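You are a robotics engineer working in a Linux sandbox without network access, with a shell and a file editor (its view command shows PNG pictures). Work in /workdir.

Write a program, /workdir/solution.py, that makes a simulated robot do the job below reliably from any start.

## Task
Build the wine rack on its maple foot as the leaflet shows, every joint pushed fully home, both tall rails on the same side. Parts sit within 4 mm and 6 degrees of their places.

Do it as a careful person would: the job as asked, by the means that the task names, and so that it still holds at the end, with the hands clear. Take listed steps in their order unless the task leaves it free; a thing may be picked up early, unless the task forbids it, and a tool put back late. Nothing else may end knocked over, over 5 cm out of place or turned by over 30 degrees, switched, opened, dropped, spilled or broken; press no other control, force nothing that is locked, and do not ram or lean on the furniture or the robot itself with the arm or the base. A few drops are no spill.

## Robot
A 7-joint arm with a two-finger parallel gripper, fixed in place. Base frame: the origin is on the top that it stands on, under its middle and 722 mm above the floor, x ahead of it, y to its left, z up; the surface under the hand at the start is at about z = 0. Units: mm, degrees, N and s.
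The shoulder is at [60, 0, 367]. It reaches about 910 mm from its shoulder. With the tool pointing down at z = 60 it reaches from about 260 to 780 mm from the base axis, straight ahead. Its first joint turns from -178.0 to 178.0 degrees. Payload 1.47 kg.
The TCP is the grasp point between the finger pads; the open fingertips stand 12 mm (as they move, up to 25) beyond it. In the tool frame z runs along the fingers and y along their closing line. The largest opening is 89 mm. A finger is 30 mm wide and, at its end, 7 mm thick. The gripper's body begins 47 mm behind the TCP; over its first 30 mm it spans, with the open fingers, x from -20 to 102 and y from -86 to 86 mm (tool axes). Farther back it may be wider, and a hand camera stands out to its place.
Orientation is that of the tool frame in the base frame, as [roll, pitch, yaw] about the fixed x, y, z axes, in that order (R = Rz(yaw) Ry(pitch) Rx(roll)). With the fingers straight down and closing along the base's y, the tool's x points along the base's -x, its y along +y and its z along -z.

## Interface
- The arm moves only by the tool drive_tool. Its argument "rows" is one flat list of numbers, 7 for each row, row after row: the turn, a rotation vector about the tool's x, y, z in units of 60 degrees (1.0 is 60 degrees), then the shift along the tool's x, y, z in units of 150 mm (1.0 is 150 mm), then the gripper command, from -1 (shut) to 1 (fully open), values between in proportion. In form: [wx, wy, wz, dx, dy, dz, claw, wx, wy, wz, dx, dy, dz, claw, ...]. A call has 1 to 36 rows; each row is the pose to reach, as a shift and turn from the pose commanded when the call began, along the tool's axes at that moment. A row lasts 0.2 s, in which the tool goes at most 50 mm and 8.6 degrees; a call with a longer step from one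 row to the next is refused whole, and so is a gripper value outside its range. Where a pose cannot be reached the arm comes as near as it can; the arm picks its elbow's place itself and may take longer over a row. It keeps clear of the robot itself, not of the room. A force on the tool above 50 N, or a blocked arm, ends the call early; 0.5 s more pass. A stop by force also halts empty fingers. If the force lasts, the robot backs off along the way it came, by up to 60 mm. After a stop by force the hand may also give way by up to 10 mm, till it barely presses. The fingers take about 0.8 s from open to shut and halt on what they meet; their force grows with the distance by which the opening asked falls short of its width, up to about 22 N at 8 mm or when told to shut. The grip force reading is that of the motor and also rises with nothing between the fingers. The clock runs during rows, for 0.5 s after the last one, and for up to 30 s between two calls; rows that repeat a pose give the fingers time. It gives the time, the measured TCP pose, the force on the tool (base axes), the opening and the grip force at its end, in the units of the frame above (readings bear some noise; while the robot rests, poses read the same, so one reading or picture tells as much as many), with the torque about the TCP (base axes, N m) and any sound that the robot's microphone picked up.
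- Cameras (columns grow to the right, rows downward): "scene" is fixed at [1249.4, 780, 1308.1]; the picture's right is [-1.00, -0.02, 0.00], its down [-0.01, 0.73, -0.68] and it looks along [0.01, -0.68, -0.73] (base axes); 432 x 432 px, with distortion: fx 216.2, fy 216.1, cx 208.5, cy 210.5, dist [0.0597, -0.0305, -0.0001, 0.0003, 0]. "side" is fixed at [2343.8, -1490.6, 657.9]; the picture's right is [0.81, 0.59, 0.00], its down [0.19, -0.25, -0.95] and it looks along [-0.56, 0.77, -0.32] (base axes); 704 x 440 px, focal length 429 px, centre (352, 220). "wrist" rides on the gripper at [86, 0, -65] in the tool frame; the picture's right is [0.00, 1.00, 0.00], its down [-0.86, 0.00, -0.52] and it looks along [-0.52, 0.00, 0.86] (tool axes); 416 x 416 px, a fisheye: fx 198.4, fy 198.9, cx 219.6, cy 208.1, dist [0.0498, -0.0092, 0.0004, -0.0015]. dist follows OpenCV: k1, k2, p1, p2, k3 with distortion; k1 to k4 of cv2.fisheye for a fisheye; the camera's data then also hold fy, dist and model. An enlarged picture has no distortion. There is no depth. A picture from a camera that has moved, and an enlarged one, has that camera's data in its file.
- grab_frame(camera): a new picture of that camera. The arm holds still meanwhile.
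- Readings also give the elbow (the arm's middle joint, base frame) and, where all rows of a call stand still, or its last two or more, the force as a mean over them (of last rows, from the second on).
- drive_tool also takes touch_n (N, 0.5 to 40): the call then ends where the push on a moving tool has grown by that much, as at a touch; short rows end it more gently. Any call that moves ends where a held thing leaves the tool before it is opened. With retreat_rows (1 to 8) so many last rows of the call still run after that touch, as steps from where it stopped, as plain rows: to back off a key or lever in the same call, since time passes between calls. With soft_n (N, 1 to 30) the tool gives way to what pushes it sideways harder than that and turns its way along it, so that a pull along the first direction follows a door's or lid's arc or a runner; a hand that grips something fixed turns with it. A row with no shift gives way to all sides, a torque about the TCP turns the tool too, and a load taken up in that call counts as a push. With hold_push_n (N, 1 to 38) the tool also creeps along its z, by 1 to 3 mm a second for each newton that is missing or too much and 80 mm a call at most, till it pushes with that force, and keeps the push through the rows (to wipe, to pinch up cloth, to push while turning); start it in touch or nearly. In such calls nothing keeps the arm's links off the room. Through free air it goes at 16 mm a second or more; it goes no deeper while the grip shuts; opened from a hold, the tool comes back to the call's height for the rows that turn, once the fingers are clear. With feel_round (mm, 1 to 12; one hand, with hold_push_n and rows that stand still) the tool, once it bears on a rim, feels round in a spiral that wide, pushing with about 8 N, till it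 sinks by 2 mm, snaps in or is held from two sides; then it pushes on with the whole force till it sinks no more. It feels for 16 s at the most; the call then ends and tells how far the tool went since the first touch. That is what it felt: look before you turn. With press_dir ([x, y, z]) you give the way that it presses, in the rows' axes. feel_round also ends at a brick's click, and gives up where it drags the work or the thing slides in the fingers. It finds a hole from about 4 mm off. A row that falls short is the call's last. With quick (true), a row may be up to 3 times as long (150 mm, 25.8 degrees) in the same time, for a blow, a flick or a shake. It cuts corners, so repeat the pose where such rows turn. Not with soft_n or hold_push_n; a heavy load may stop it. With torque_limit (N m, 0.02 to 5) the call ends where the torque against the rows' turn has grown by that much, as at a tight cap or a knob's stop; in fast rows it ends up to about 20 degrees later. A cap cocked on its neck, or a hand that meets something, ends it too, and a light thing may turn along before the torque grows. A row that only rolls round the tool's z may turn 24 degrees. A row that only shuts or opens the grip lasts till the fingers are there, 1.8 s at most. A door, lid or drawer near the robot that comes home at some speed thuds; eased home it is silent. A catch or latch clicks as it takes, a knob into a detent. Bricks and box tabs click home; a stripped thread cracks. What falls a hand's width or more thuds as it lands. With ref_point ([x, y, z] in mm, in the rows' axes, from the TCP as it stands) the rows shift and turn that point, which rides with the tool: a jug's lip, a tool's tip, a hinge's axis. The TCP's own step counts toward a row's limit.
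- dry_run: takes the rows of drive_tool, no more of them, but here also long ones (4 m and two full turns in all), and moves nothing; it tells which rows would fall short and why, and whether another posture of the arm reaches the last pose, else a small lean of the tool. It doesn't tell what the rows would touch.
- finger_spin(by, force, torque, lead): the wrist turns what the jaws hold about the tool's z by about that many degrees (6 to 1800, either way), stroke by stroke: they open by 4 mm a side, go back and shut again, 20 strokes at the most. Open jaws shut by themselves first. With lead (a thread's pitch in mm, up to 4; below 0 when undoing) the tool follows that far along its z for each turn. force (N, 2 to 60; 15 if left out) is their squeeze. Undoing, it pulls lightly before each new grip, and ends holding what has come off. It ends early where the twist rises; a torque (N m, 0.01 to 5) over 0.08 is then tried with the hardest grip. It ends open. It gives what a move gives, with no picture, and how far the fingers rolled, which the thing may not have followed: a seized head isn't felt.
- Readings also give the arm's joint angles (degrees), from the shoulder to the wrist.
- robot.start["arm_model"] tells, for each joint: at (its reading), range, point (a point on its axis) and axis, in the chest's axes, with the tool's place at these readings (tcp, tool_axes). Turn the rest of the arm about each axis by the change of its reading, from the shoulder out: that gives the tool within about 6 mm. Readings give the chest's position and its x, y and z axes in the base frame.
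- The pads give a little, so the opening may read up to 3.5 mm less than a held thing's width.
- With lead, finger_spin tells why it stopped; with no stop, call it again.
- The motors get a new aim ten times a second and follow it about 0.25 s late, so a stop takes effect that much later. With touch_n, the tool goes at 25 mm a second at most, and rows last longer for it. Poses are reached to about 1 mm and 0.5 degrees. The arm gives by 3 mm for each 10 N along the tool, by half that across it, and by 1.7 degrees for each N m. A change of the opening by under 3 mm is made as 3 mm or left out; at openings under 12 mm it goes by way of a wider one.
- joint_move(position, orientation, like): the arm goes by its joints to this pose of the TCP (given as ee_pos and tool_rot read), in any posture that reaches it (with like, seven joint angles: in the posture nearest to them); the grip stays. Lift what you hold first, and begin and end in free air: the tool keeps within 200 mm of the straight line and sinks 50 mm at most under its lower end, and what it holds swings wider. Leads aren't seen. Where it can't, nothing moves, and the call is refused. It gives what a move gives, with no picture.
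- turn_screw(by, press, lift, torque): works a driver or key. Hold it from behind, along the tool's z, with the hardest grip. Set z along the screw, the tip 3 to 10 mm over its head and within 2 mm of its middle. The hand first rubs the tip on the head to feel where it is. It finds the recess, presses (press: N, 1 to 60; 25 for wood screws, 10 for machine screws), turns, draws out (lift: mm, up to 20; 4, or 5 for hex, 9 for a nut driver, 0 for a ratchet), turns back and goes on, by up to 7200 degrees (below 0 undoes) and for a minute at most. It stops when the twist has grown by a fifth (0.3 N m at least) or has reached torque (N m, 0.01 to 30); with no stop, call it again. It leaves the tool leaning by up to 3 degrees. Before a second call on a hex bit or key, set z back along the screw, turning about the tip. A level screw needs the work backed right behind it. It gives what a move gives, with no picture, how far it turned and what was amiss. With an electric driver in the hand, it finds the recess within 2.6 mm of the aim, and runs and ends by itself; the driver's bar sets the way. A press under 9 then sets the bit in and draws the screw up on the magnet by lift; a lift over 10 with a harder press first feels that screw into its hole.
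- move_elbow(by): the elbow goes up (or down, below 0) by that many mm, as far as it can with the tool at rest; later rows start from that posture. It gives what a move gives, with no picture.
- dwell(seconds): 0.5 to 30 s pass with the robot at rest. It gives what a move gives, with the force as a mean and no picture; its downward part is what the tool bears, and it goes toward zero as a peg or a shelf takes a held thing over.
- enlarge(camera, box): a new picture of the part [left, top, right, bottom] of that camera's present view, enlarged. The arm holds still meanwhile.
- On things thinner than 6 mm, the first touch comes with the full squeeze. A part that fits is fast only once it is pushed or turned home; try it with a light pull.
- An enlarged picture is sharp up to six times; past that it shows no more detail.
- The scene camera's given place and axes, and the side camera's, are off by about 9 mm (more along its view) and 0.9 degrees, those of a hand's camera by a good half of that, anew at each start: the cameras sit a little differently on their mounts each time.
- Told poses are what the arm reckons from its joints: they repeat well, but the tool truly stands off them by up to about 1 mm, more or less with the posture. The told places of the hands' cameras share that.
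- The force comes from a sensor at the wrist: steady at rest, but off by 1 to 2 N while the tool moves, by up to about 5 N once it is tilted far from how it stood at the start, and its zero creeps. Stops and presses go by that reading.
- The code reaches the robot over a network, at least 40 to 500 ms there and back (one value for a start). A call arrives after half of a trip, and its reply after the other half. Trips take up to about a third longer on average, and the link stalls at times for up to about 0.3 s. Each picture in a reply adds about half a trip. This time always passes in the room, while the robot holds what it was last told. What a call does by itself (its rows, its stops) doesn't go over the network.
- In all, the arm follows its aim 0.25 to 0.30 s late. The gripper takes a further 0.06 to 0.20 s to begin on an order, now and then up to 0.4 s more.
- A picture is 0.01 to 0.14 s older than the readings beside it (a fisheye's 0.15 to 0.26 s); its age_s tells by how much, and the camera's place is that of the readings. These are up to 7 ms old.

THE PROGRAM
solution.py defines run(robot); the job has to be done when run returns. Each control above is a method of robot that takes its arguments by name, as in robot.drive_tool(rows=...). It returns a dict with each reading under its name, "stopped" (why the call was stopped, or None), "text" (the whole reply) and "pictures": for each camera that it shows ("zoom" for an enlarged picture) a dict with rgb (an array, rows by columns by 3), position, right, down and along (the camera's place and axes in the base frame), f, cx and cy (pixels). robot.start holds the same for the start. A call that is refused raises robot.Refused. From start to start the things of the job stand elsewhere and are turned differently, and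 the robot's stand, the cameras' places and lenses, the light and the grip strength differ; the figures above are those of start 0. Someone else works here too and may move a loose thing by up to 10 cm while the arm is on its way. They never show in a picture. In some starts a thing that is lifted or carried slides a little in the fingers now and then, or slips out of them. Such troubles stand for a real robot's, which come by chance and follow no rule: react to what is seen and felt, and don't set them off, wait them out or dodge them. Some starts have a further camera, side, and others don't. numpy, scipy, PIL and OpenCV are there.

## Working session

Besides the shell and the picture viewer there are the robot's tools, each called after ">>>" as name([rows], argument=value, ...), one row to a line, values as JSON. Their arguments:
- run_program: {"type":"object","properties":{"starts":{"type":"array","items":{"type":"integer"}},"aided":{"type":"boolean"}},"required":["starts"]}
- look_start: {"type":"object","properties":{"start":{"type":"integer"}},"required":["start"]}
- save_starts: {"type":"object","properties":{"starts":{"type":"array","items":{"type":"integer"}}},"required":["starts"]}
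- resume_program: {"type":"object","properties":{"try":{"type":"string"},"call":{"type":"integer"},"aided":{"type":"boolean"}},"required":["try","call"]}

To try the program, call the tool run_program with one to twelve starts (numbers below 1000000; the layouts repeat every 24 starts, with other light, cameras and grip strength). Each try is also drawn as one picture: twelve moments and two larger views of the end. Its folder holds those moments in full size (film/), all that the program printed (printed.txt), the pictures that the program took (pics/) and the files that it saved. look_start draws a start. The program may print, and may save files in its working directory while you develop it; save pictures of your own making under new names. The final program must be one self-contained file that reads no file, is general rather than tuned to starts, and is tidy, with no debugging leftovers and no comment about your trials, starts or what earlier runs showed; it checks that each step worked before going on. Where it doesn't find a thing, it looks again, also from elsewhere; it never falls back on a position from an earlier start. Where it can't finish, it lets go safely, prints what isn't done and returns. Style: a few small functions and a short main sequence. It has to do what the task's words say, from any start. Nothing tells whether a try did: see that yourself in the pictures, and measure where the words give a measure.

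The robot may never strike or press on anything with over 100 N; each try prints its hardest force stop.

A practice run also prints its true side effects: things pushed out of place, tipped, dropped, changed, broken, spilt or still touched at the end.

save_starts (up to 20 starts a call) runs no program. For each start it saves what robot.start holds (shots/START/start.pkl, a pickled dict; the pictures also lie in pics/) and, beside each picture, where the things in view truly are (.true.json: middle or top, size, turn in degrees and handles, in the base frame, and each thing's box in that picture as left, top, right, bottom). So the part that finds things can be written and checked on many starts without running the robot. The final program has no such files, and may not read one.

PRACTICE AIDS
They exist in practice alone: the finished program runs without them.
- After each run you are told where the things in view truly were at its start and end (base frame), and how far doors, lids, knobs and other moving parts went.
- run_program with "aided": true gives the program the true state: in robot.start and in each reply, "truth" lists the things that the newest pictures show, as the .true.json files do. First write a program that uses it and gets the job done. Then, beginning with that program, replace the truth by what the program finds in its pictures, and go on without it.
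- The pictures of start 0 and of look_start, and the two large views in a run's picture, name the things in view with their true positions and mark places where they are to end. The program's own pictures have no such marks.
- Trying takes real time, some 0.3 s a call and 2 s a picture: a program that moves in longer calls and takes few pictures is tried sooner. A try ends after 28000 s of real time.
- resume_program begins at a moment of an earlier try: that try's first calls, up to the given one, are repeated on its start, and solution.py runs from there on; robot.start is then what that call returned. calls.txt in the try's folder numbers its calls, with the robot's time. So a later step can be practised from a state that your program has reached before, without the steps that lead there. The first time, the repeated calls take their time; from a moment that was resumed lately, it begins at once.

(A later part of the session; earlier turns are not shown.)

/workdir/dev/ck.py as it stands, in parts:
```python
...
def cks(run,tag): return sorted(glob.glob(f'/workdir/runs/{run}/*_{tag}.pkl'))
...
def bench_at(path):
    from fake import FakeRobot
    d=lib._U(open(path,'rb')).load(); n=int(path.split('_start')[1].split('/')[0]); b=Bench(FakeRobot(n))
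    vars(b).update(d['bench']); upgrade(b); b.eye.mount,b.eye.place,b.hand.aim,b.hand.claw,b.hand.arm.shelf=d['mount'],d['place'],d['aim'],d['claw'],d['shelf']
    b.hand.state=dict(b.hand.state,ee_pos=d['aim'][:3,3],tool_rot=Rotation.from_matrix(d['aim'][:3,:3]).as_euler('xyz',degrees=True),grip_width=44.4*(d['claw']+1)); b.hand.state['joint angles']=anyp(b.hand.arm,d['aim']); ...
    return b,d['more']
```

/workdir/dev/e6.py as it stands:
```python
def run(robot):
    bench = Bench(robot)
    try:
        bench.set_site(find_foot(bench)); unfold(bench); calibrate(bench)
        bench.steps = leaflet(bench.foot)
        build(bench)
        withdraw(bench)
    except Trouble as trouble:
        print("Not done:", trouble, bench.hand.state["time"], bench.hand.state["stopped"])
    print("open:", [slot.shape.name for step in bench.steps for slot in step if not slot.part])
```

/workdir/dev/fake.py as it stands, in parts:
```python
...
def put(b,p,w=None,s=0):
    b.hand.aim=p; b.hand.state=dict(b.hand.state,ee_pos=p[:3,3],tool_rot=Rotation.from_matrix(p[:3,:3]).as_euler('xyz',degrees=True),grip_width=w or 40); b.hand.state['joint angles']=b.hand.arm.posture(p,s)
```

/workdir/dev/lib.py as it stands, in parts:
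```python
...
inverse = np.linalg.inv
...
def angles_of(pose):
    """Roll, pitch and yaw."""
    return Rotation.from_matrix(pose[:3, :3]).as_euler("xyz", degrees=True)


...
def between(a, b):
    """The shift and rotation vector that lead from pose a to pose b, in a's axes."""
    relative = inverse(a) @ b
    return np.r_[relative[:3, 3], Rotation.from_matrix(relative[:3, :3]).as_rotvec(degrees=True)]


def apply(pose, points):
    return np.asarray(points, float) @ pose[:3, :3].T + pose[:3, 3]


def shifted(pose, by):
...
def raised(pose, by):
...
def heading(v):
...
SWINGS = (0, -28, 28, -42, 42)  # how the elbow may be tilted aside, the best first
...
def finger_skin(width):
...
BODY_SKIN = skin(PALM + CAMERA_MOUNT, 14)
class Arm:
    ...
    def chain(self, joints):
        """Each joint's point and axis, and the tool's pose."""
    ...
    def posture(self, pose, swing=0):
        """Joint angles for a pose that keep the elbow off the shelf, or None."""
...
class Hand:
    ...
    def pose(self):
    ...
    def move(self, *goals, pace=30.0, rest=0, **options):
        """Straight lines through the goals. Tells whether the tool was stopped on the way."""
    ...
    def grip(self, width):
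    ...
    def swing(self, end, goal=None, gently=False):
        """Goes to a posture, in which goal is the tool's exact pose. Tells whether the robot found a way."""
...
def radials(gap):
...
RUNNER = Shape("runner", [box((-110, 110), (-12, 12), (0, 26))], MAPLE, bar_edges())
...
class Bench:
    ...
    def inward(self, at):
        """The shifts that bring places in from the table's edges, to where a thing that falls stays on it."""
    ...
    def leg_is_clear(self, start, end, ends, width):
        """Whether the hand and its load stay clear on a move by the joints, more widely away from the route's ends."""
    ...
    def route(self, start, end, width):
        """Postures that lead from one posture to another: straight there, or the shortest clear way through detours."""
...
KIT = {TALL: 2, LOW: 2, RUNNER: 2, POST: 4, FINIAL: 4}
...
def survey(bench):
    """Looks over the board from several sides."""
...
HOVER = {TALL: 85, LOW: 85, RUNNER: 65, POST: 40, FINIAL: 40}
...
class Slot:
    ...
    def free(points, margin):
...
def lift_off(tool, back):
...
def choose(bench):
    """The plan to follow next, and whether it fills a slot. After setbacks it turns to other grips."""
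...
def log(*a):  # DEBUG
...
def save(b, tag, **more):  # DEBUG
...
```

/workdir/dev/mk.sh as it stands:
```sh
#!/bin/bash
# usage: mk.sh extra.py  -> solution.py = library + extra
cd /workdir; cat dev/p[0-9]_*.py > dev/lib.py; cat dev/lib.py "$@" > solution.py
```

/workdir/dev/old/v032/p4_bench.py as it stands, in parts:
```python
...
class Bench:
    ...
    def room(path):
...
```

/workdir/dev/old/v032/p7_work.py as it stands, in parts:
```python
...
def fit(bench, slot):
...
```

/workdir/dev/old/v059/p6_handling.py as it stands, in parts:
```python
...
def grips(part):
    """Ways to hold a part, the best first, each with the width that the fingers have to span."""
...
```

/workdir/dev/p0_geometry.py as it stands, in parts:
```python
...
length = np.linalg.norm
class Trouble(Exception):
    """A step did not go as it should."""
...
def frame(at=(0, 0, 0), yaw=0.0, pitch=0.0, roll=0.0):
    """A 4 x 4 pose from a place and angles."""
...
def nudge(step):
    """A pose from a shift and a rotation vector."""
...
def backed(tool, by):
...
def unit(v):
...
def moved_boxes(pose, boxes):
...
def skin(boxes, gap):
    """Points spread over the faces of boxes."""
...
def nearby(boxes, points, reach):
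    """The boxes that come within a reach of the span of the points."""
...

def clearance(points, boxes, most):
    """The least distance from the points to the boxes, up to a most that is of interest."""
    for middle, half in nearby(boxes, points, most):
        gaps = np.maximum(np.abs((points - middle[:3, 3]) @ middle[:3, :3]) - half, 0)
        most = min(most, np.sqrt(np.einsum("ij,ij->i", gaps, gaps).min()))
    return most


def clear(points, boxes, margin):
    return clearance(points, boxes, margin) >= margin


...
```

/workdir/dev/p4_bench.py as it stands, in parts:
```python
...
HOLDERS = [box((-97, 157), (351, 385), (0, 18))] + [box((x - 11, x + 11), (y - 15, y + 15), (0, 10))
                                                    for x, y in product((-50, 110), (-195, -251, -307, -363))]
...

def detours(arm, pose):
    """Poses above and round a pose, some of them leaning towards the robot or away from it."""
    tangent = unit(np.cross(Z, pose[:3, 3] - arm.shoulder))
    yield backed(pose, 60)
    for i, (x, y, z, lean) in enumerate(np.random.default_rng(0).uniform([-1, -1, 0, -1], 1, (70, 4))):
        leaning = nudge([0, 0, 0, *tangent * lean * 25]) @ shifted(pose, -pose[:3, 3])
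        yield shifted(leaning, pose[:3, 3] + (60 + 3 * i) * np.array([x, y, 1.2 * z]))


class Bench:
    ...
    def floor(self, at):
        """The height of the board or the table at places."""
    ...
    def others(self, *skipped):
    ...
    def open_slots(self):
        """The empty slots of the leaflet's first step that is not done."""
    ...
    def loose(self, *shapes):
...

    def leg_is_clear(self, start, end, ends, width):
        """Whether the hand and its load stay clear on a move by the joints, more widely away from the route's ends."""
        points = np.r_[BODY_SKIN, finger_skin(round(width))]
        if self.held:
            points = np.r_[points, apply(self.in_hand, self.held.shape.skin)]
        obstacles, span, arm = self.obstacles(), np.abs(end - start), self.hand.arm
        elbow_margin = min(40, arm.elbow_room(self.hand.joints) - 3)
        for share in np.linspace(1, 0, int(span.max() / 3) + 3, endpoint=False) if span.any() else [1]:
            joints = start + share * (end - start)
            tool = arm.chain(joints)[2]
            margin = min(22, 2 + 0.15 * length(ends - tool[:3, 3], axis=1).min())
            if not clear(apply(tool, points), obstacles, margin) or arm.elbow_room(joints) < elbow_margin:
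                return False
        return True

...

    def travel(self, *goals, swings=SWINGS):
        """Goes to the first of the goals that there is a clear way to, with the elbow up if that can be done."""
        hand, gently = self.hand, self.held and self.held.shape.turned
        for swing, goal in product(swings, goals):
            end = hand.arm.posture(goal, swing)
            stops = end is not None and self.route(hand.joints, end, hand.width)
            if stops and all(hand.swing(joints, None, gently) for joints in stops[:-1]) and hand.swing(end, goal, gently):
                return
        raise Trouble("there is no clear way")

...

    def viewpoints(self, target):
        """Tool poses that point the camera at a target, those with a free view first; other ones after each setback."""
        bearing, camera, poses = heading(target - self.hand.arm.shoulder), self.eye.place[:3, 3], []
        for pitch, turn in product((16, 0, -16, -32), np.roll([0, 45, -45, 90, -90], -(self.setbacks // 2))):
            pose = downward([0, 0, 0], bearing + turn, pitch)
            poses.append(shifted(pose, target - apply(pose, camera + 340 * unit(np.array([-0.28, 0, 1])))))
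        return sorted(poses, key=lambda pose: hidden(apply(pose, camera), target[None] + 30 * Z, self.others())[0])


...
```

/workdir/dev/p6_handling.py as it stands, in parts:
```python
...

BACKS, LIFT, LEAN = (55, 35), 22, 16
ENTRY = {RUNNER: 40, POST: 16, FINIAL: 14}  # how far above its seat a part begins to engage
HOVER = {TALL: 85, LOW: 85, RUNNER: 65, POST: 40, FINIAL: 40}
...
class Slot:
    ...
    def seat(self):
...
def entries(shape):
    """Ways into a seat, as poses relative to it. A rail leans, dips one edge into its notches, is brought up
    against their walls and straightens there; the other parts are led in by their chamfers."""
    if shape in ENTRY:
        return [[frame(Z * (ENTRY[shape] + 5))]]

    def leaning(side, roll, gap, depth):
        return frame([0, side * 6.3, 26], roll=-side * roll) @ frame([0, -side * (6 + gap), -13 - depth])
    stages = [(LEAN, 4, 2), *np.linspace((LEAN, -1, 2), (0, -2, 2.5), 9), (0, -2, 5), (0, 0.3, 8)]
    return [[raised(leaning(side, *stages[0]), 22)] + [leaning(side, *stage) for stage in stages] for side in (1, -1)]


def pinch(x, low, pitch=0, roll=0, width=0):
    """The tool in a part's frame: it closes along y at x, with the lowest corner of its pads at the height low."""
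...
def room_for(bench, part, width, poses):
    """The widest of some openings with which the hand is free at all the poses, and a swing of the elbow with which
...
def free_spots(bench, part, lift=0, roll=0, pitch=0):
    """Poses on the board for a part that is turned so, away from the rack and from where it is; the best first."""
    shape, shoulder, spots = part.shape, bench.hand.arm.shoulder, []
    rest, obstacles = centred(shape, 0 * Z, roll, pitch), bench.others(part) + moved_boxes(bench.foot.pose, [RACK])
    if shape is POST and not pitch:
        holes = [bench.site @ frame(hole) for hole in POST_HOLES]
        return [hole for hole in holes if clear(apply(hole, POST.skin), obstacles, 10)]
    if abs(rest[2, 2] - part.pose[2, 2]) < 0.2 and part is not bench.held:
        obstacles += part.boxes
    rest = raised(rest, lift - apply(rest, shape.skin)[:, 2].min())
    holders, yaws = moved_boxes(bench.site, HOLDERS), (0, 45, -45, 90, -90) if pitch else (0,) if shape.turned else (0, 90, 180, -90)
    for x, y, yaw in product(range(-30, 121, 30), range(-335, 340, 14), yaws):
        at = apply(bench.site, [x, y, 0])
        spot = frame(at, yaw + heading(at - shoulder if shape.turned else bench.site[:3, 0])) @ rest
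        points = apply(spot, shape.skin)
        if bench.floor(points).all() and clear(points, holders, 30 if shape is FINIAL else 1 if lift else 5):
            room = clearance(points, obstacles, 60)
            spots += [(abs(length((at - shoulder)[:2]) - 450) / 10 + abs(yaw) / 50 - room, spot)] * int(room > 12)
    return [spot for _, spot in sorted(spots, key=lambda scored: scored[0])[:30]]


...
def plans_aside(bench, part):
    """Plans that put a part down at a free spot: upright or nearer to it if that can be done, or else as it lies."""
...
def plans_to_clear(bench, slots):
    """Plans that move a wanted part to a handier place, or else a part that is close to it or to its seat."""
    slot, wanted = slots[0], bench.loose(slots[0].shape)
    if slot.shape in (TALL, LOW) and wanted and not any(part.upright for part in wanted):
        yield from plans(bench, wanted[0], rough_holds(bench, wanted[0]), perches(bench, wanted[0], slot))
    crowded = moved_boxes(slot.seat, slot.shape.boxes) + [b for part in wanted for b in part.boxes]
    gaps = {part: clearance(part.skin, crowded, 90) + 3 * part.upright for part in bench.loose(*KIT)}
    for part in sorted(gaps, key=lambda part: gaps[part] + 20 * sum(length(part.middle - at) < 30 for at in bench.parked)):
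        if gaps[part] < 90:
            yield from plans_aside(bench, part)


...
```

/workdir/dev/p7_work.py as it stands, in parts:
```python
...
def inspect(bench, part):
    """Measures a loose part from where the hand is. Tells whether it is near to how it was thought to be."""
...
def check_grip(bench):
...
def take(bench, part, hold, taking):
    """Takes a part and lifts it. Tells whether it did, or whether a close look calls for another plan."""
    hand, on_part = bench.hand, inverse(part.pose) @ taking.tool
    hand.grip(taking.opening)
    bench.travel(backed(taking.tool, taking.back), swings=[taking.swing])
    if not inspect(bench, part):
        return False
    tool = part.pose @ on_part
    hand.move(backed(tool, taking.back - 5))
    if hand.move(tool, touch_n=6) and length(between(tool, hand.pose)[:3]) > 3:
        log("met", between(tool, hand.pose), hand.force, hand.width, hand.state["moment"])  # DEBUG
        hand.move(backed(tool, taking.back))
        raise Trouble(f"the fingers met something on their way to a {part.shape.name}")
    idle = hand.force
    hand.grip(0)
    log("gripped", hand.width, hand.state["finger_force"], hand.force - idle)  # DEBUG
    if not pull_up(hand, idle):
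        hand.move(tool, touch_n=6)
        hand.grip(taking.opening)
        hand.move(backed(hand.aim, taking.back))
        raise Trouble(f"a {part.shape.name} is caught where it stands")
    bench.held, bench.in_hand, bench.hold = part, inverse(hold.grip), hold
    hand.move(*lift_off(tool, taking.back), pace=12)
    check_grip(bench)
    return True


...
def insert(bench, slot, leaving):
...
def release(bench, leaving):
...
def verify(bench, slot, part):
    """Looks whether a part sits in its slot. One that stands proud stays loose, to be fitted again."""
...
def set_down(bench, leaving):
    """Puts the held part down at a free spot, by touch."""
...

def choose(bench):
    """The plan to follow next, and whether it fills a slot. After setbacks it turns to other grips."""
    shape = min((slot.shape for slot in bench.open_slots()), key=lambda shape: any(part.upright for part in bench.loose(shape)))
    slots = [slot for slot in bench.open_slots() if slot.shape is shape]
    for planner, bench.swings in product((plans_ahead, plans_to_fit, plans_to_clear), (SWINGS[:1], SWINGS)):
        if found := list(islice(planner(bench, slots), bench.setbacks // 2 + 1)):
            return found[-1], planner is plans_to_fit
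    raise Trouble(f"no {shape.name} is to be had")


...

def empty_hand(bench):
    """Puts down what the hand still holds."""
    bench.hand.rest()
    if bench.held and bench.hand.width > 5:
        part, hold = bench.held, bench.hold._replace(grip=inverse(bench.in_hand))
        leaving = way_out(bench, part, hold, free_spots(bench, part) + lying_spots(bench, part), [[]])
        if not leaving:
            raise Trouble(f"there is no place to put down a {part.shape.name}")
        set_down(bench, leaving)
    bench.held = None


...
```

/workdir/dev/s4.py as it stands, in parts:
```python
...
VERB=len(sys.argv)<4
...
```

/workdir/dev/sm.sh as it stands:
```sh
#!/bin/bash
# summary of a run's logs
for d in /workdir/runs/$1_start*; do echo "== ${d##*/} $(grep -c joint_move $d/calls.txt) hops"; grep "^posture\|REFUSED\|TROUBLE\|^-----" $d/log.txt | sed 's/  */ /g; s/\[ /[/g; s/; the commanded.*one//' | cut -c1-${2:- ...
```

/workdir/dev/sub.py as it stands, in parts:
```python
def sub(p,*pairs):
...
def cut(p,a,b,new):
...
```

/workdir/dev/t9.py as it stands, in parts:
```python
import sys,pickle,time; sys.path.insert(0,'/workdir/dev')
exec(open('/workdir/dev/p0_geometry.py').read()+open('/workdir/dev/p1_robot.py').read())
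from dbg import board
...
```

```bash
cd /workdir/dev; ./sm.sh 069 170; ls ../runs/069_start4 | head -50; cat ../runs/069_start4/printed.txt | head -30
```

```text
== 069_start10 99 hops
TROUBLE 228.0 [183. 244. 207.] CHAOS post [183. 244. 207.]
TROUBLE 364.5 [100. 196. 188.] CHAOS post [100. 196. 188.]
== 069_start2 169 hops
TROUBLE 230.8 [187. 79. 206.] CHAOS post [187. 79. 206.]
TROUBLE 316.7 [98. 328. 187.] CHAOS post [98. 328. 187.]
TROUBLE 417.9 [179. 77. 210.] CHAOS post [179. 77. 210.]
----- finial [238.87 -177.2 25.4 ] True [-0.3 -0.3 -29.73 3.93 -9.48 44.88] 40 35 0 30 55 0 618.8
TROUBLE 661.9 [39. -235. 82.] no post is to be had
TROUBLE 707.8 [17. 283. 219.] no post is to be had
TROUBLE 770.8 [10. 393. 220.] no post is to be had
TROUBLE 844.7 [10. 393. 220.] no post is to be had
== 069_start4 130 hops
TROUBLE 286.2 [95. 146. 189.] CHAOS post [95. 146. 189.]
TROUBLE 375.5 [81. 193. 222.] CHAOS post [81. 193. 222.]
TROUBLE 475.1 [51. 190. 223.] CHAOS post [51. 190. 223.]
----- runner [375.8 -143.31 24.43] True [0. -0. -28.5 -0. 0. -0. ] 40 55 0 28 55 0 634.9
----- finial [518.78 -171.56 27.07] True [-0. -0. -27.5 0. -0. 15. ] 40 55 0 40 55 0 676.9
----- finial [467.28 -137.55 25.87] True [0. -0. -27.5 -0. -0. 0. ] 40 55 0 40 55 0 713.1
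----- finial [407.29 -137.82 25.34] True [0. -0. -27.5 -0. 0. 0. ] 40 55 0 40 55 0 747.5
----- finial [466.39 -137.44 25.32] True [0. 0. -27.5 -0. 0. 0. ] 40 55 0 40 55 0 782.8
----- finial [407.44 -137.81 25.18] True [0. -0. -27.5 0. -0. 0. ] 40 55 0 40 55 0 816.7
----- finial [466.79 -137.56 25.25] True [0. -0. -27.5 -0. 0. -0. ] 40 55 0 40 55 0 848.7
----- finial [406.85 -136.99 25.12] True [0. -0. -27.5 -0. 0. -0. ] 40 55 0 40 55 0 882.0
----- finial [466.36 -137.54 25.24] True [0. -0. -27.5 0. 0. 0. ] 40 55 0 40 55 0 914.3
== 069_start5 216 hops
TROUBLE 203.7 [154. -14. 192.] CHAOS post [154. -14. 192.]
TROUBLE 294.7 [135. -37. 194.] CHAOS post [135. -37. 194.]
TROUBLE 391.2 [115. -94. 194.] CHAOS post [115. -94. 194.]
----- runner [336.05 194.58 24.13] True [0.56 -0. -31.55 0. 15. -0. ] 40 55 0 28 55 0 566.1
TROUBLE 598.3 [17. 323. 84.] no post is to be had
TROUBLE 652.4 [12. 389. 220.] no post is to be had
TROUBLE 722.3 [-68. 465. 221.] no post is to be had
TROUBLE 804.6 [-68. 464. 220.] no post is to be had
0107.1_fit.pkl
0107.1_survey.pkl
0132.5_inspect.pkl
0148.4_measure.pkl
0165.6_fit.pkl
0165.6_verify.pkl
0175.5_inspect.pkl
0191.6_measure.pkl
0208.8_fit.pkl
0208.8_verify.pkl
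0220.3_inspect.pkl
0242.5_measure.pkl
0255.0_fit.pkl
0255.0_verify.pkl
0267.5_inspect.pkl
0331.0_fit.pkl
0331.0_survey.pkl
0355.4_inspect.pkl
0420.4_fit.pkl
0420.4_survey.pkl
0457.4_inspect.pkl
0520.9_fit.pkl
0520.9_survey.pkl
0562.0_inspect.pkl
0575.7_measure.pkl
0588.4_fit.pkl
0588.4_verify.pkl
0598.5_inspect.pkl
0622.0_measure.pkl
0634.9_fit.pkl
0634.9_verify.pkl
0655.8_inspect.pkl
0676.9_fit.pkl
0676.9_inspect.pkl
0692.9_inspect.pkl
0713.1_fit.pkl
0713.1_inspect.pkl
0726.4_inspect.pkl
0747.5_fit.pkl
0747.5_inspect.pkl
0762.1_inspect.pkl
0782.8_fit.pkl
0782.8_inspect.pkl
0795.4_inspect.pkl
0816.7_fit.pkl
0816.7_inspect.pkl
0828.4_inspect.pkl
0848.7_fit.pkl
0848.7_inspect.pkl
0860.5_inspect.pkl
Trying again: CHAOS post [ 95. 146. 189.]
Trying again: CHAOS post [ 81. 193. 222.]
Trying again: CHAOS post [ 51. 190. 223.]
open: ['post']
```

```bash
cd /workdir/dev; cat > t36.py <<'EOF'
from ck import *
import sys
run,t=sys.argv[1],float(sys.argv[2])
p=[f for f in cks(run,'fit') if float(f.split('/')[-1].split('_')[0])>=t][0]
b,_=bench_at(p)
print(p)
for q in b.parts: print(q.shape.name,q.fitted,q.upright,between(b.site,q.pose).round(1), apply(inverse(b.site),q.middle).round(0))
# top view drawing
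im=np.full((900,1100,3),255,np.uint8)
def px(P): L=apply(inverse(b.site),P); return np.c_[550-L[:,1]*1.15,450-L[:,0]*1.15].astype(np.int32)
def draw(boxes,c):
    for m,h in boxes:
        P=apply(m,np.array(list(product((-1,1),repeat=3)))*h); cv2.polylines(im,[cv2.convexHull(px(P))],True,c,1)
draw(b.eye.fixtures,(150,150,150))
for q in b.parts: draw(q.boxes,(0,0,255) if not q.fitted else (0,0,0))
cv2.circle(im,tuple(map(int,px(b.hand.arm.shoulder[None])[0])),5,(255,0,0),-1)
cv2.imwrite('/tmp/a.png',im)
EOF
export OMP_NUM_THREADS=1 OPENBLAS_NUM_THREADS=1; python -W ignore t36.py 069_start4 634; ls ../runs/069_start4/film ../runs/069_start4/*.png
```

```text
/workdir/runs/069_start4/0634.9_fit.pkl
foot True True [-0.4  0.8 -0.4  0.   0.   0.3] [-0.  1. 13.]
post True True [  93.  -129.    10.     0.     0.     0.2] [  93. -129.   85.]
tall rail True True [59.6  0.8  0.1  0.   0.  90. ] [60.  1. 33.]
low rail True True [-60.4   0.6   0.4   0.    0.   90.1] [-60.   1.  24.]
finial False True [-125.7  248.3    0.2    0.1    0.4    0.2] [-126.  248.   15.]
finial False True [150.9  37.7   0.9  -0.1  -0.2   0.2] [151.  38.  16.]
finial False True [172.4 219.2   0.1   0.   -0.1   0.2] [172. 219.  15.]
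runner False True [ 29.4 246.9  -0.6  -0.   -0.1  -0.1] [ 29. 247.  12.]
runner False True [ 29.6 191.3  -0.4  -0.1  -0.1   0.5] [ 30. 191.  13.]
tall rail False True [  30.7 -307.6   -0.4   -0.1   -0.     0. ] [  31. -308.   33.]
post True True [ -92.7 -129.7    9.6    0.     0.     0.2] [ -93. -130.   85.]
finial False True [200.5 379.4 -14.    0.2   0.2   0.2] [201. 379.   1.]
low rail False True [  30.8 -363.1   -1.8    0.2    0.1   -0.1] [  31. -363.   22.]
post True True [ 92.2 131.1   9.9   0.    0.    0.2] [ 92. 131.  85.]
post False False [101.  171.   14.2   4.6 -92.1   4.4] [ 26. 164.  11.]
../runs/069_start4/film.png

../runs/069_start4/film:
00_0s.png
01_49s.png
02_74s.png
03_126s.png
04_158s.png
05_225s.png
06_281s.png
07_392s.png
08_504s.png
09_726s.png
10_858s.png
11_955s.png
```

View /tmp/a.png

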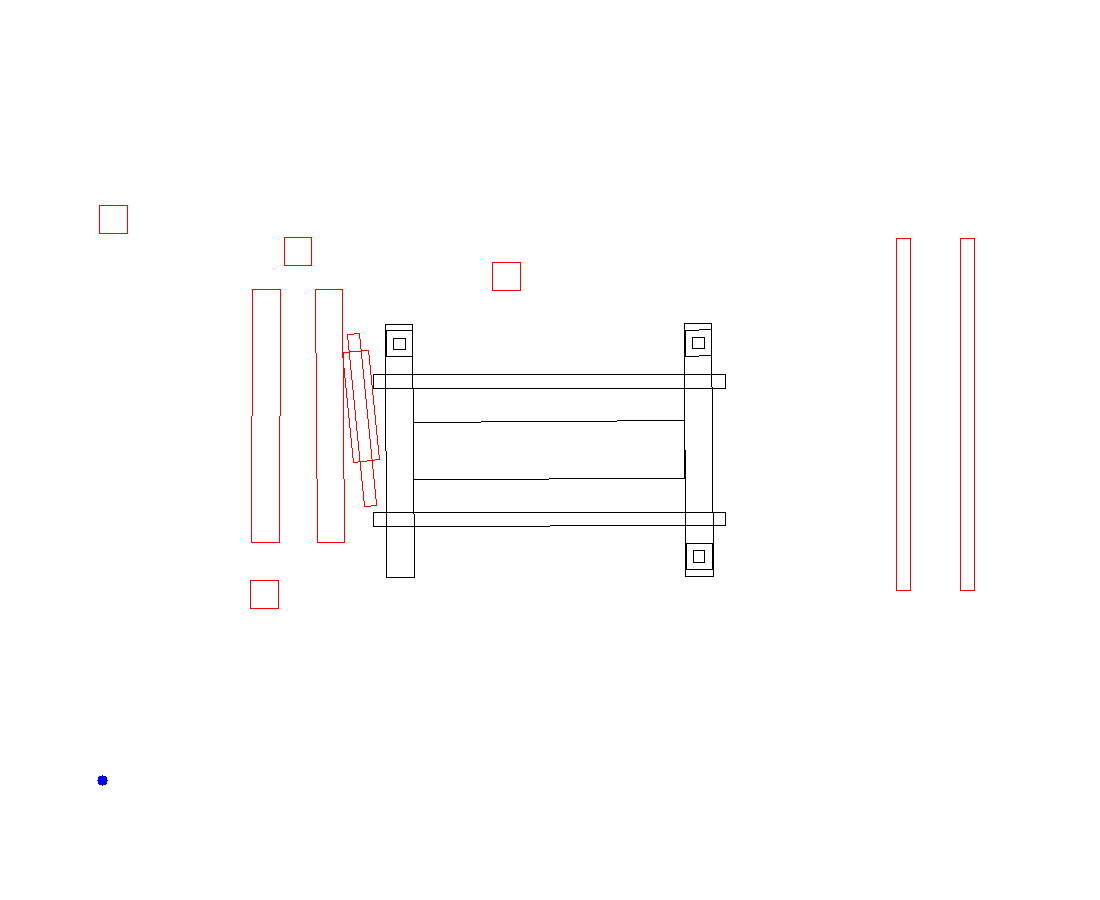

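```bash
cd /workdir/dev; export OMP_NUM_THREADS=1 OPENBLAS_NUM_THREADS=1; cat > t37.py <<'EOF'
from ck import *
for run,t in (('069_start10',190),('069_start2',190),('069_start5',170)):
    p=[f for f in cks(run,'fit') if float(f.split('/')[-1].split('_')[0])>=t][0]
    b,_=bench_at(p); print(p, b.site[:3,3], heading(b.site[:3,0]))
    (part,hold,taking,leaving),fit=choose(b)
    print(part.shape.name, apply(inverse(b.site),part.middle), between(b.site,taking.tool), between(b.site,leaving.tool), taking.swing)
    b.held,b.in_hand=part,inverse(hold.grip)
    up=lift_off(taking.tool,taking.back)[1]; arm=b.hand.arm
    j0=arm.posture(up,taking.swing); inl=shifted(up,b.inward(up[:3,3])); j1=arm.posture(inl)
    print(j0,j1, b.leg_is_clear(j0,j1,np.array([up[:3,3]]),10) if j1 is not None else None)
    j2=arm.posture(raised(leaving.tool,40),leaving.swing)
    r=b.route(j1,j2,10)
    a=j1
    for c in r:
        print([apply(inverse(b.site),arm.chain(j)[2][:3,3]).round() for j in np.linspace(a,c,5)]); a=c
EOF
python -W ignore t37.py; grep -n "=====\|CHAOS\|gentle" ../runs/069_start10/log.txt | sed -n 1,14p | cut -c1-200
```

```text
/workdir/runs/069_start10/0198.1_fit.pkl [ 344.99 -391.05   12.  ] -0.3398746667629022
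post [133.62 369.2   77.21] [133.63 369.26 141.71 179.94  -0.    -0.01] [  92.2  -129.89  149.8   156.15  -89.54   -0.  ] 0
[ -2.99   1.29  -0.   136.83  -0.08  41.9   -2.61] None None
30:===== tall rail [ 374.48 -586.36   44.87] True [ -0.   -0.  -55.1   0.    0.   -0. ] 28 55 0 28 55 0 91.7
40:===== low rail [ 374.37 -642.27   34.16] True [ -0.    0.  -43.5  -0.    0.    0. ] 28 55 0 28 55 0 152.8
50:===== post [480.8  -22.64  89.21] True [  -0.     0.  -139.5    0.     0.    -0. ] 26 55 0 26 55 0 198.1
54:gentle [ 6.  0. -7. -0.  2.  0. -2.] 138.68 139.12
55:gentle [ 1. -0. -1.  0.  1.  0. -1.] 142.33 141.91
56:TROUBLE 228.0 [183. 244. 207.] CHAOS post [183. 244. 207.]
81:===== post [ 530.1  -148.6    86.72] True [  -0.    -0.  -139.5    0.    -0.    15. ] 26 55 0 26 55 0 276.4
85:gentle [ 7.  0. -9. -0.  5.  0. -3.] 172.36 177.12
86:gentle [  9.   1. -13.  -0.  10.   1.  -6.] 184.28 189.75
92:===== post [410.65 -22.39  88.55] True [   0.     0.  -139.5   -0.    -0.    -0. ] 26 35 0 26 55 0 335.7
96:TROUBLE 364.5 [100. 196. 188.] CHAOS post [100. 196. 188.]
113:===== post [ 447.2  -196.93   86.45] True [  -0.     0.  -139.5    0.     0.  -105. ] 26 55 0 26 55 0 411.8
122:===== post [340.66 -22.13  88.78] True [   2.19    0.   -143.72   -0.    -30.     -0.  ] 26 55 0 26 55 0 460.2
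126:gentle [ 5.  0. -6. -0.  1. -0. -0.] 110.71 111.54Traceback (most recent call last):
  File "/workdir/dev/t37.py", line 12, in <module>
    r=b.route(j1,j2,10)
  File "/workdir/dev/lib.py", line 748, in route
    ends = np.array([arm.chain(joints)[2][:3, 3] for joints in stops])
                     ~~~~~~~~~^^^^^^^^
  File "/workdir/dev/lib.py", line 193, in chain
    angles = np.radians(joints - self.zero)[:, None, None]
                        ~~~~~~~^~~~~~~~~~~
TypeError: unsupported operand type(s) for -: 'NoneType' and 'float'
```

```bash
cd /workdir/dev; cat sub.py; cat s4.py | head -70; python - <<'EOF'
from sub import *
sub('p0_geometry.py',
('''def clearance(points, boxes, most):
    """The least distance from the points to the boxes, up to a most that is of interest."""
    for middle, half in nearby(boxes, points, most):
        gaps = np.maximum(np.abs((points - middle[:3, 3]) @ middle[:3, :3]) - half, 0)
        most = min(most, np.sqrt(np.einsum("ij,ij->i", gaps, gaps).min()))
    return most


def clear(points, boxes, margin):
    return clearance(points, boxes, margin) >= margin
''','''def distances(points, boxes, most):
    """How far each point is from the boxes, up to a most that is of interest."""
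    squares = np.full(len(points), most ** 2)
    for middle, half in nearby(boxes, points, most):
        gaps = np.maximum(np.abs((points - middle[:3, 3]) @ middle[:3, :3]) - half, 0)
        squares = np.minimum(squares, np.einsum("ij,ij->i", gaps, gaps))
    return np.sqrt(squares)


def clear(points, boxes, margin):
    return distances(points, boxes, margin + 0.1).min() >= margin
'''))
sub('p4_bench.py',
('''def detours(arm, pose):
    """Poses above and round a pose, some of them leaning towards the robot or away from it."""
    tangent = unit(np.cross(Z, pose[:3, 3] - arm.shoulder))
    yield backed(pose, 60)
    for i, (x, y, z, lean) in enumerate(np.random.default_rng(0).uniform([-1, -1, 0, -1], 1, (70, 4))):
        leaning = nudge([0, 0, 0, *tangent * lean * 25]) @ shifted(pose, -pose[:3, 3])
        yield shifted(leaning, pose[:3, 3] + (60 + 3 * i) * np.array([x, y, 1.2 * z]))
''','''def leaning(arm, pose, angle):
    """A tool pose with the fingers swung towards the robot."""
    return nudge([*pose[:3, 3], *angle * unit(np.cross(Z, pose[:3, 3] - arm.shoulder))]) @ shifted(pose, -pose[:3, 3])


def detours(arm, pose):
    """Poses above and round a pose."""
    yield backed(pose, 60)
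    for i, (x, y, z, lean) in enumerate(np.random.default_rng(0).uniform([-1, -1, 0, -1], 1, (70, 4))):
        yield shifted(leaning(arm, pose, 25 * lean), (60 + 3 * i) * np.array([x, y, 1.2 * z]))
'''))
cut('p4_bench.py','    def travel(self','    def viewpoints','''    def go(self, goal, swing=0):
        """Goes to a goal if there is a clear way to it, and tells whether there is."""
        hand, gently = self.hand, self.held and self.held.shape.turned
        end = hand.arm.posture(goal, swing)
        stops = end is not None and self.route(hand.joints, end, hand.width)
        return stops and all(hand.swing(joints, None, gently) for joints in stops[:-1]) and hand.swing(end, goal, gently)

    def travel(self, *goals, swings=SWINGS):
        """Goes to the first of the goals that there is a clear way to, with the elbow up if that can be done."""
        if not any(self.go(goal, swing) for swing, goal in product(swings, goals)):
            raise Trouble("there is no clear way")

    def pass_by(self, pose):
        """Takes the load to a pose, or a little above it, if there is ample room. Tells whether it did."""
        near = (raised(leaning(self.hand.arm, pose, angle), up) for up, angle in product((0, 20, 40), (0, 10, 20)))
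        return any(self.go(via) for via in near if clear(apply(via, self.bulk(self.hand.width)), self.obstacles(), 18))

    def carry(self, goal, swing):
        """Brings the load to a goal. One that could roll comes along the board, not across the rack or by the table's edge."""
        along = self.site[:3, 1]
        far = np.clip((self.hand.aim - goal)[:3, 3] @ along, -320, 320)
        for share in np.linspace(1, 0, round(abs(far) / 160), endpoint=False) if self.held.shape.turned else ():
            self.pass_by(shifted(goal, share * far * along))
        self.travel(goal, swings=[swing])

''')
sub('p4_bench.py',
('''    def leg_is_clear(self, start, end, ends, width):
        """Whether the hand and its load stay clear on a move by the joints, more widely away from the route's ends."""
        points = np.r_[BODY_SKIN, finger_skin(round(width))]
        if self.held:
            points = np.r_[points, apply(self.in_hand, self.held.shape.skin)]
        obstacles, span, arm = self.obstacles(), np.abs(end - start), self.hand.arm
''','''    def bulk(self, width):
        """Points on the hand and its load."""
        load = [apply(self.in_hand, self.held.shape.skin)] if self.held else []
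        return np.concatenate([BODY_SKIN, finger_skin(round(width)), *load])

    def leg_is_clear(self, start, end, ends, width):
        """Whether the hand and its load stay clear on a move by the joints, more widely away from the route's ends."""
        points, obstacles, span, arm = self.bulk(width), self.obstacles(), np.abs(end - start), self.hand.arm
'''))
sub('p6_handling.py',
('BACKS, LIFT, LEAN = (55, 35), 22, 16','BACKS, LIFT, LEAN = (55, 35), 26, 16'),
('room = clearance(points, obstacles, 60)','room = distances(points, obstacles, 60).min()'),
('''    def leaning(side, roll, gap, depth):''','''    def dipped(side, roll, gap, depth):'''),
('''[[raised(leaning(side, *stages[0]), 22)] + [leaning(side, *stage) for''','''[[raised(dipped(side, *stages[0]), 22)] + [dipped(side, *stage) for'''),
('''    gaps = {part: clearance(part.skin, crowded, 90) + 3 * part.upright for part in bench.loose(*KIT)}
    for part in sorted(gaps, key=lambda part: gaps[part] + 20 * sum(length(part.middle - at) < 30 for at in bench.parked)):
        if gaps[part] < 90:
            yield from plans_aside(bench, part)
''','''    gaps = {part: distances(part.skin, crowded, 90).min() + 3 * part.upright for part in bench.loose(*KIT)}
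    moves = {part: sum(length(part.middle - at) < 30 for at in bench.parked) for part in gaps}
    for part in sorted(gaps, key=lambda part: gaps[part] + 20 * moves[part]):
        if part in wanted or (gaps[part] < 90 and not moves[part]):
            yield from plans_aside(bench, part)


def plans_to_drag(bench, slots):
    """Plans that draw a low part out of a tight spot, with the shut fingers pressing on top of it."""
    def crowding(shift):
        return np.sum((20 - distances(part.skin + shift, close, 20)) ** 3)
    for part in (part for part in bench.loose(slots[0].shape) if np.ptp(part.skin[:, 2]) < 45):
        close, top = bench.others(part) + moved_boxes(bench.site, HOLDERS), part.skin[:, 2].max()
        shifts = [shift for shift in DRAG * radials(15) if bench.floor(part.middle + 1.5 * shift) >= bench.floor(part.middle)]
        shifts = sorted(shifts, key=lambda shift: sum(crowding(share * shift) for share in (0.25, 0.5, 0.75, 1)))
        for shift, pitch, turn in product(shifts[:3], (0, 20, -20, 35, -35), (0, 180, 90, -90)):
            tool = frame([*part.middle[:2], top], heading(shift) + turn) @ pinch(0, 0, pitch)
            ends = [tool, shifted(tool, shift)]
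            if crowding(shift) < crowding(0) and (room := room_for(bench, part, 0, ends + [backed(end, BACKS[0]) for end in ends])):
                yield part, *ends, room[1]
'''),
('ENTRY = {RUNNER','DRAG = 40\nENTRY = {RUNNER'))
sub('p7_work.py',
('''    hand.move(*lift_off(tool, taking.back), pace=12)
    check_grip(bench)
''','''    free, high = lift_off(tool, taking.back)
    hand.move(free, pace=12)
    if not (part.shape.turned and bench.pass_by(shifted(high, bench.inward(high[:3, 3])))):
        hand.move(high, pace=12)
    check_grip(bench)
'''))
cut('p7_work.py','def choose(bench)','def empty_hand','''def fit(bench, part, hold, taking, leaving):
    if take(bench, part, hold, taking):
        goal = leaving.tool @ bench.in_hand
        slot = min(bench.open_slots(), key=lambda slot: length(slot.seat[:3, 3] - goal[:3, 3]))
        insert(bench, slot, leaving)
        release(bench, leaving)
        verify(bench, slot, part)


def park(bench, part, hold, taking, leaving):
    if take(bench, part, hold, taking):
        set_down(bench, leaving)
        inspect(bench, part)


def drag(bench, part, start, end, swing):
    hand = bench.hand
    hand.grip(0)
    bench.travel(backed(start, BACKS[0]), swings=[swing])
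    if hand.move(start, raised(start, -8), touch_n=4):
        hand.move(shifted(hand.aim, (end - start)[:3, 3]), pace=3, hold_push_n=5)
        log("dragged", between(end, hand.pose), hand.force, hand.state["stopped"])  # DEBUG
        hand.aim = hand.pose
    hand.move(backed(hand.aim, BACKS[0]), pace=8)
    bench.parked.append(part.middle)
    survey(bench)


def choose(bench):
    """What to do next and the plan for it: fill an open slot, or make room for that. After setbacks it turns to other grips."""
    shape = min((slot.shape for slot in bench.open_slots()), key=lambda shape: any(part.upright for part in bench.loose(shape)))
    slots = [slot for slot in bench.open_slots() if slot.shape is shape]
    options = ((park, plans_ahead), (fit, plans_to_fit), (park, plans_to_clear), (drag, plans_to_drag))
    for (action, planner), bench.swings in product(options, (SWINGS[:1], SWINGS)):
        if found := list(islice(planner(bench, slots), bench.setbacks // 2 + 1)):
            return action, found[-1]
    raise Trouble(f"no {shape.name} is to be had")


def advance(bench):
    save(bench, "fit")  # DEBUG
    action, plan = choose(bench)
    if action is drag: log("----- drag", plan[0].shape.name, between(bench.site, plan[1]), between(bench.site, plan[2])[:3], plan[3], bench.hand.state["time"])  # DEBUG
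    else: part, hold, taking, leaving = plan; log("=====" if action is fit else "-----", part.shape.name, apply(inverse(bench.site), part.middle).round(), part.upright, between(frame(roll=180), inverse(part.pose) @ taking.tool), *taking[1:4], *leaving[1:4], bench.hand.state["time"])  # DEBUG
    action(bench, *plan)


''')
EOF
grep -n "clearance\|\bfit\b" p[0-9]_*.py | cut -c1-160
```

```text
def sub(p,*pairs):
    p='/workdir/dev/'+p; s=open(p).read()
    for a,b in pairs:
        assert a in s,(p,a); s=s.replace(a,b)
    open(p,'w').write(s)
def cut(p,a,b,new):
    p='/workdir/dev/'+p; s=open(p).read(); i=s.index(a); j=s.index(b,i) if b else len(s)
    open(p,'w').write(s[:i]+new+s[j:])
from fake import *
import sys
SH={'tall':TALL,'low':LOW,'runner':RUNNER,'post':POST,'finial':FINIAL}
def scene(s):
    c,yaw,R=dbg.board(s); site=frame([*(c+R@[-30,0]),12],yaw); b=fake(s,site); b.parts=[b.foot]
    for t in dbg.truth(s):
        sh=next((v for k,v in SH.items() if k in t['name'].split()),None)
        if sh is None: continue
        at=np.array(t['centre'])-Z*sh.height/2
        if sh is FINIAL and t['centre'][2]==12: pose=centred(sh,np.array(t['centre'],float),0,90,t['yaw']-90)
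        else: pose=frame(at,t['yaw']+(90 if sh is RUNNER else 0))
        b.parts.append(Part(sh,pose))
    while missing(b,FINIAL): b.parts.append(Part(FINIAL,site@frame([100,250,0])))
    b.steps=leaflet(b.foot)
    return b
def desc(b,part,hold,t,l):
    g=inverse(part.pose)@t.tool; e=Rotation.from_matrix((frame(roll=180)@hold.grip)[:3,:3]).as_euler('XYZ',degrees=True)
    return f"{part.shape.name}{part.middle[:2].round()}{'' if part.upright else 'L'} p{e[1]:.0f} r{np.degrees(np.arcsin(t.tool[2,1])):.0f} x{hold.grip[0,3]:.0f} z{hold.grip[2,3]:.0f} o{t.opening}/{l.opening} b{t.back}/{l.back} sw {t.swing}/{l.swing}"
def play(b,out):
    for _ in range(24):
        if not b.open_slots(): return
        slot=b.open_slots()[0]
        t0=time.time()
        try: p,fit=choose(b)
        except Trouble: p=None
        if not p or len(b.parked)>3: out.append(f"NONE {slot.shape.name} {[(q.middle.round(),q.upright) for q in b.loose(slot.shape)]}"); return
        part,hold,t,l=p; d=desc(b,*p); dt=time.time()-t0
        put(b,lift_off(t.tool,t.back)[1],hold.width,t.swing); b.held,b.in_hand=part,inverse(hold.grip); g=raised(l.tool,HOVER[part.shape]); r=b.route(b.hand.joints,b.hand.arm.posture(g,l.swing),hold.width); b.held=None
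        d+=f' legs{len(r)}' if r else ' NOROUTE'
        part.pose=l.tool@inverse(hold.grip); put(b,backed(l.tool,l.back),l.opening,l.swing)
        if fit: slot=min(b.open_slots(),key=lambda s:length(s.seat[:3,3]-part.pose[:3,3])); part.fitted=True; slot.part=part; part.pose=slot.seat
        else: b.parked.append(part.middle); d='PARK '+d+f' -> {apply(inverse(b.site),part.middle).round()}'
        if not fit or dt>8 or not r or 'L p' in d or t.swing or l.swing or VERB: out.append(d+f' {dt:.1f}s')
VERB=len(sys.argv)<4
def one(s):
    b=scene(s); t=time.time(); out=[]; play(b,out)
    return '\n   '.join([f'{s} {time.time()-t:.0f}s']+out)
if __name__=='__main__':
    from multiprocessing import Pool
    with Pool(2) as P:
        for r in P.imap(one,map(int,sys.argv[1:])): print(r,flush=True)
p3_vision.py:164:    """Upright poses on a level base at which the shape's top edges fit the views best, with their scores."""
p4_bench.py:230:    fit = least_squares(misfit, np.zeros(9))
p4_bench.py:231:    log("mount", fit.x[:6], "foot", foot(fit.x)[:3, 3], heading(foot(fit.x)[:3, 0]), "worst", np.abs(fit.fun).max())  # DEBUG
p4_bench.py:232:    eye.mount = nudge(fit.x[:6])
p4_bench.py:233:    bench.set_site(foot(fit.x))
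p5_survey.py:42:                      key=lambda fit: -fit.evidence)
p5_survey.py:43:        poses = [fit.pose for fit in fits[:5]]
p5_survey.py:111:                log("  fit", sightings[-1][1].support, between(bench.site, sightings[-1][1].pose))  # DEBUG
p5_survey.py:121:    fit = max((refine(FOOT, pose, views, [3, 3, 0, 0, 0, 1], others=others) for pose in poses), key=lambda fit: fit.evidence)
p5_survey.py:122:    log("rack", between(foot, fit.pose), fit.support)  # DEBUG
p5_survey.py:123:    if fit.support > 0.7 and length(between(foot, fit.pose)) > 2:
p5_survey.py:125:            part.pose = fit.pose @ inverse(foot) @ part.pose
p7_work.py:89:    fit = refine(part.shape, part.pose, views, [1, 1, 1, 0.2, 0.1, flat], pivot=pivot)
p7_work.py:92:    slid = max((refine(part.shape, pose, views, [2, 1, 3, 0.2, 3, flat], pivot=pivot) for pose in shifts), key=lambda fit: fit.evidence)
p7_work.py:93:    log("in hand", between(part.pose, fit.pose), fit.support, between(part.pose, slid.pose), slid.support, bench.hand.width)  # DEBUG
p7_work.py:94:    pose, support, _ = slid if slid.support > fit.support + 0.1 else fit
p7_work.py:175:    pose, support, _ = max(fits, key=lambda fit: fit.support + 0.1 * (fit is fits[0]))
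p7_work.py:176:    log("verify", between(seat, pose), support, [fit[1] for fit in fits])  # DEBUG
p7_work.py:198:def fit(bench, part, hold, taking, leaving):
p7_work.py:230:    options = ((park, plans_ahead), (fit, plans_to_fit), (park, plans_to_clear), (drag, plans_to_drag))
p7_work.py:238:    save(bench, "fit")  # DEBUG
p7_work.py:241:    else: part, hold, taking, leaving = plan; log("=====" if action is fit else "-----", part.shape.name, apply(inverse(bench.site), part.middle)
```

```bash
cd /workdir/dev; export OMP_NUM_THREADS=1 OPENBLAS_NUM_THREADS=1; cat fake.py; python - <<'EOF'
from sub import *
sub('p7_work.py',('def fit(bench, part','def assemble(bench, part'),('(fit, plans_to_fit)','(assemble, plans_to_fit)'),('action is fit','action is assemble'))
sub('s4.py',("try: p,fit=choose(b)","try: act,p=choose(b); fit=act is assemble"),
("""        put(b,lift_off(t.tool,t.back)[1],hold.width,t.swing); b.held,b.in_hand=part,inverse(hold.grip); g=raised(l.tool,HOVER[part.shape]); r=b.route(b.hand.joints,b.hand.arm.posture(g,l.swing),hold.width); b.held=None
        d+=f' legs{len(r)}' if r else ' NOROUTE'
""","""        free,high=lift_off(t.tool,t.back); put(b,free,hold.width,t.swing); b.held,b.in_hand=part,inverse(hold.grip); g=raised(l.tool,HOVER[part.shape]); path=[]; t0=time.time()
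        def swing(end,goal=None,gently=False):
            path.extend(apply(inverse(b.site),b.hand.arm.chain(j)[2][:3,3]) for j in np.linspace(b.hand.joints,end,3)[1:]); P=b.hand.arm.chain(end)[2]
            b.hand.state=dict(b.hand.state,ee_pos=P[:3,3],tool_rot=angles_of(P)); b.hand.state['joint angles']=end; b.hand.aim=P; return True
        b.hand.swing=swing
        if not (part.shape.turned and b.pass_by(shifted(high,b.inward(high[:3,3])))): put(b,high,hold.width,t.swing); d+=' noinland'*part.shape.turned
        try: b.carry(g,l.swing); r=True
        except Trouble: r=False
        b.held=None; dt+=time.time()-t0
        d+=f' legs{len(path)//2}' if r else ' NOROUTE'
        if part.shape.turned and VERB: d+=' from '+str(apply(inverse(b.site),free[:3,3]).round())+' '+' '.join(','.join(f'{v:.0f}' for v in q) for q in path)
"""))
EOF
./mk.sh dev/e6.py; python -W ignore s4.py 10 2
```

```text
from s1 import *
import lib
lib.log=lambda *a: print(*[round(x, 2) if isinstance(x, float) else x for x in a])
class FakeRobot:
    def __init__(s,n): s.start=pickle.load(open(f'/workdir/shots/{n%24}/start.pkl','rb'))
    def dwell(s,**k): return s.start
    def grab_frame(s,**k): return s.start
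def fake(n,site):
    b=Bench(FakeRobot(n)); b.set_site(site); put(b,next(p for p in b.viewpoints(apply(site,[100,100,0])) if b.hand.arm.posture(p) is not None)); return b
def put(b,p,w=None,s=0):
    b.hand.aim=p; b.hand.state=dict(b.hand.state,ee_pos=p[:3,3],tool_rot=Rotation.from_matrix(p[:3,:3]).as_euler('xyz',degrees=True),grip_width=w or 40); b.hand.state['joint angles']=b.hand.arm.posture(p,s)
10 20s
   tall rail[ 375. -585.] p0 r0 x0 z55 o28/28 b55/55 sw 0/0 legs1 0.0s
   low rail[ 375. -641.] p0 r0 x0 z44 o28/28 b55/55 sw 0/0 legs1 0.3s
   post[480. -22.] p0 r0 x0 z140 o26/26 b55/55 sw 0/0 legs4 from [135. 368. 168.] 96,313,182 50,270,196 74,232,193 93,190,189 102,112,201 93,30,210 102,-52,204 93,-130,190 0.5s
   post[410. -22.] p0 r0 x0 z140 o26/26 b35/55 sw 0/0 legs3 from [ 65. 368. 168.] 61,319,171 50,270,176 72,270,182 93,270,189 100,202,191 93,130,189 1.1s
   post[340. -22.] p-30 r0 x2 z144 o26/26 b55/55 sw 0/0 legs5 from [ -3. 368. 172.] 8,321,184 12,270,197 -40,221,193 -92,188,194 -84,109,194 -92,28,194 -100,-5,200 -112,-35,205 -99,-88,201 -92,-132,194 1.7s
   post[270. -22.] p-30 r0 x2 z144 o26/26 b55/55 sw 0/0 legs3 from [-73. 368. 172.] -61,322,185 -58,270,197 -81,269,193 -92,270,194 -85,201,190 -92,128,194 0.9s
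   runner[ 375. -143.] p0 r0 x0 z28 o40/40 b55/55 sw 0/0 legs2 2.9s
   runner[ 301. -203.] p-15 r0 x-1 z32 o34/40 b55/55 sw 0/0 legs2 1.7s
   tall rail[ 375. -697.] p-15 r-6 x-1 z58 o28/28 b55/55 sw 0/0 legs2 1.8s
   low rail[ 375. -753.] p32 r17 x-45 z56 o32/32 b55/55 sw 0/0 legs2 3.6s
   finial[ 517. -229.] p0 r0 x0 z28 o40/40 b55/55 sw 0/0 noinland legs4 from [172. 161.  54.] 118,206,157 47,255,234 73,209,229 93,161,234 100,90,237 93,16,235 101,-59,229 93,-130,214 0.8s
   finial[ 531. -108.] p0 r0 x0 z28 o40/40 b55/55 sw 0/0 legs3 from [186. 282.  54.] 120,271,71 50,270,83 78,267,144 93,270,214 99,202,216 93,130,214 0.4s
   finial[486. -75.] p0 r0 x0 z28 o34/40 b55/55 sw 0/0 legs5 from [141. 315.  54.] 97,289,70 50,270,83 35,256,124 7,245,188 3,142,213 -41,36,240 -67,32,227 -93,30,215 -88,-50,212 -93,-130,215 1.0s
   PARK finial[ 552. -322.]L p90 r0 x-16 z15 o49/49 b55/55 sw 0/0 noinland legs2 from [207.  68.  42.] 200,222,75 110,313,96 125,296,76 120,253,68 -> [120. 253.  12.] 2.1s
   finial[ 465. -137.]L p60 r0 x-19 z29 o40/40 b55/55 sw 0/0 legs3 from [132. 259.  57.] 93,261,71 50,266,82 36,250,172 3,245,256 -65,197,218 -103,113,216 1.1s
2 27s
   tall rail[ 375. -585.] p0 r0 x0 z55 o28/28 b55/55 sw 0/0 legs1 0.1s
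   low rail[ 375. -641.] p0 r0 x0 z44 o28/28 b55/55 sw 0/0 legs1 0.4s
   post[480. -22.] p0 r0 x0 z140 o26/26 b55/55 sw 0/0 legs4 from [135. 368. 168.] 96,313,182 50,270,196 74,232,193 93,190,189 102,112,201 93,30,210 102,-52,204 93,-130,189 0.8s
   post[410. -22.] p0 r0 x0 z140 o26/26 b35/55 sw 0/0 legs4 from [ 65. 368. 168.] 57,325,202 35,280,251 45,276,211 50,270,176 72,270,182 93,270,189 100,202,191 93,130,189 1.5s
   post[340. -22.] p-30 r0 x2 z144 o26/26 b55/55 sw 0/0 legs5 from [ -3. 368. 172.] 8,321,184 12,270,197 -40,221,193 -92,188,194 -84,109,194 -92,28,194 -100,-5,200 -112,-35,205 -99,-88,201 -92,-132,194 2.0s
   post[270. -22.] p-30 r0 x2 z144 o26/26 b55/55 sw 0/0 legs3 from [-73. 368. 172.] -61,322,185 -58,270,197 -81,269,193 -92,270,194 -85,201,190 -92,128,194 1.4s
   runner[ 375. -200.] p0 r0 x0 z28 o40/40 b55/55 sw 0/0 legs3 3.5s
   runner[ 375. -143.] p-15 r0 x-1 z32 o40/40 b55/55 sw 0/0 legs2 1.6s
   tall rail[ 375. -697.] p-15 r-6 x-1 z58 o28/28 b55/55 sw 0/0 legs2 1.4s
   low rail[ 375. -753.] p32 r17 x-45 z56 o32/32 b55/55 sw 0/0 legs2 4.9s
   finial[386. -71.] p0 r0 x0 z28 o28/40 b55/55 sw 0/0 legs5 from [ 41. 319.  54.] 42,295,68 41,270,83 43,269,112 41,270,143 71,231,176 93,190,214 102,112,226 93,30,235 102,-52,230 93,-130,214 1.5s
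   finial[ 239. -179.] p-10 r0 x-0 z30 o34/28 b35/55 sw 0/0 noinland legs4 from [-106.  211.   56.] -131,223,73 -148,248,90 -107,252,99 -65,263,110 18,231,158 93,211,217 95,171,217 93,130,217 1.2s
   finial[522. -10.] p0 r0 x0 z28 o40/40 b55/55 sw 0/0 legs5 from [177. 380.  54.] 119,315,71 50,270,83 35,256,124 7,245,188 3,142,213 -41,36,240 -67,32,227 -93,30,215 -88,-50,212 -93,-130,215 0.7s
   finial[281.  22.] p-20 r0 x-1 z31 o28/30 b35/55 sw 0/-28 noinland legs2 from [-64. 413.  45.] 48,322,106 75,191,354 -3,145,282 -94,130,218 6.0s
```

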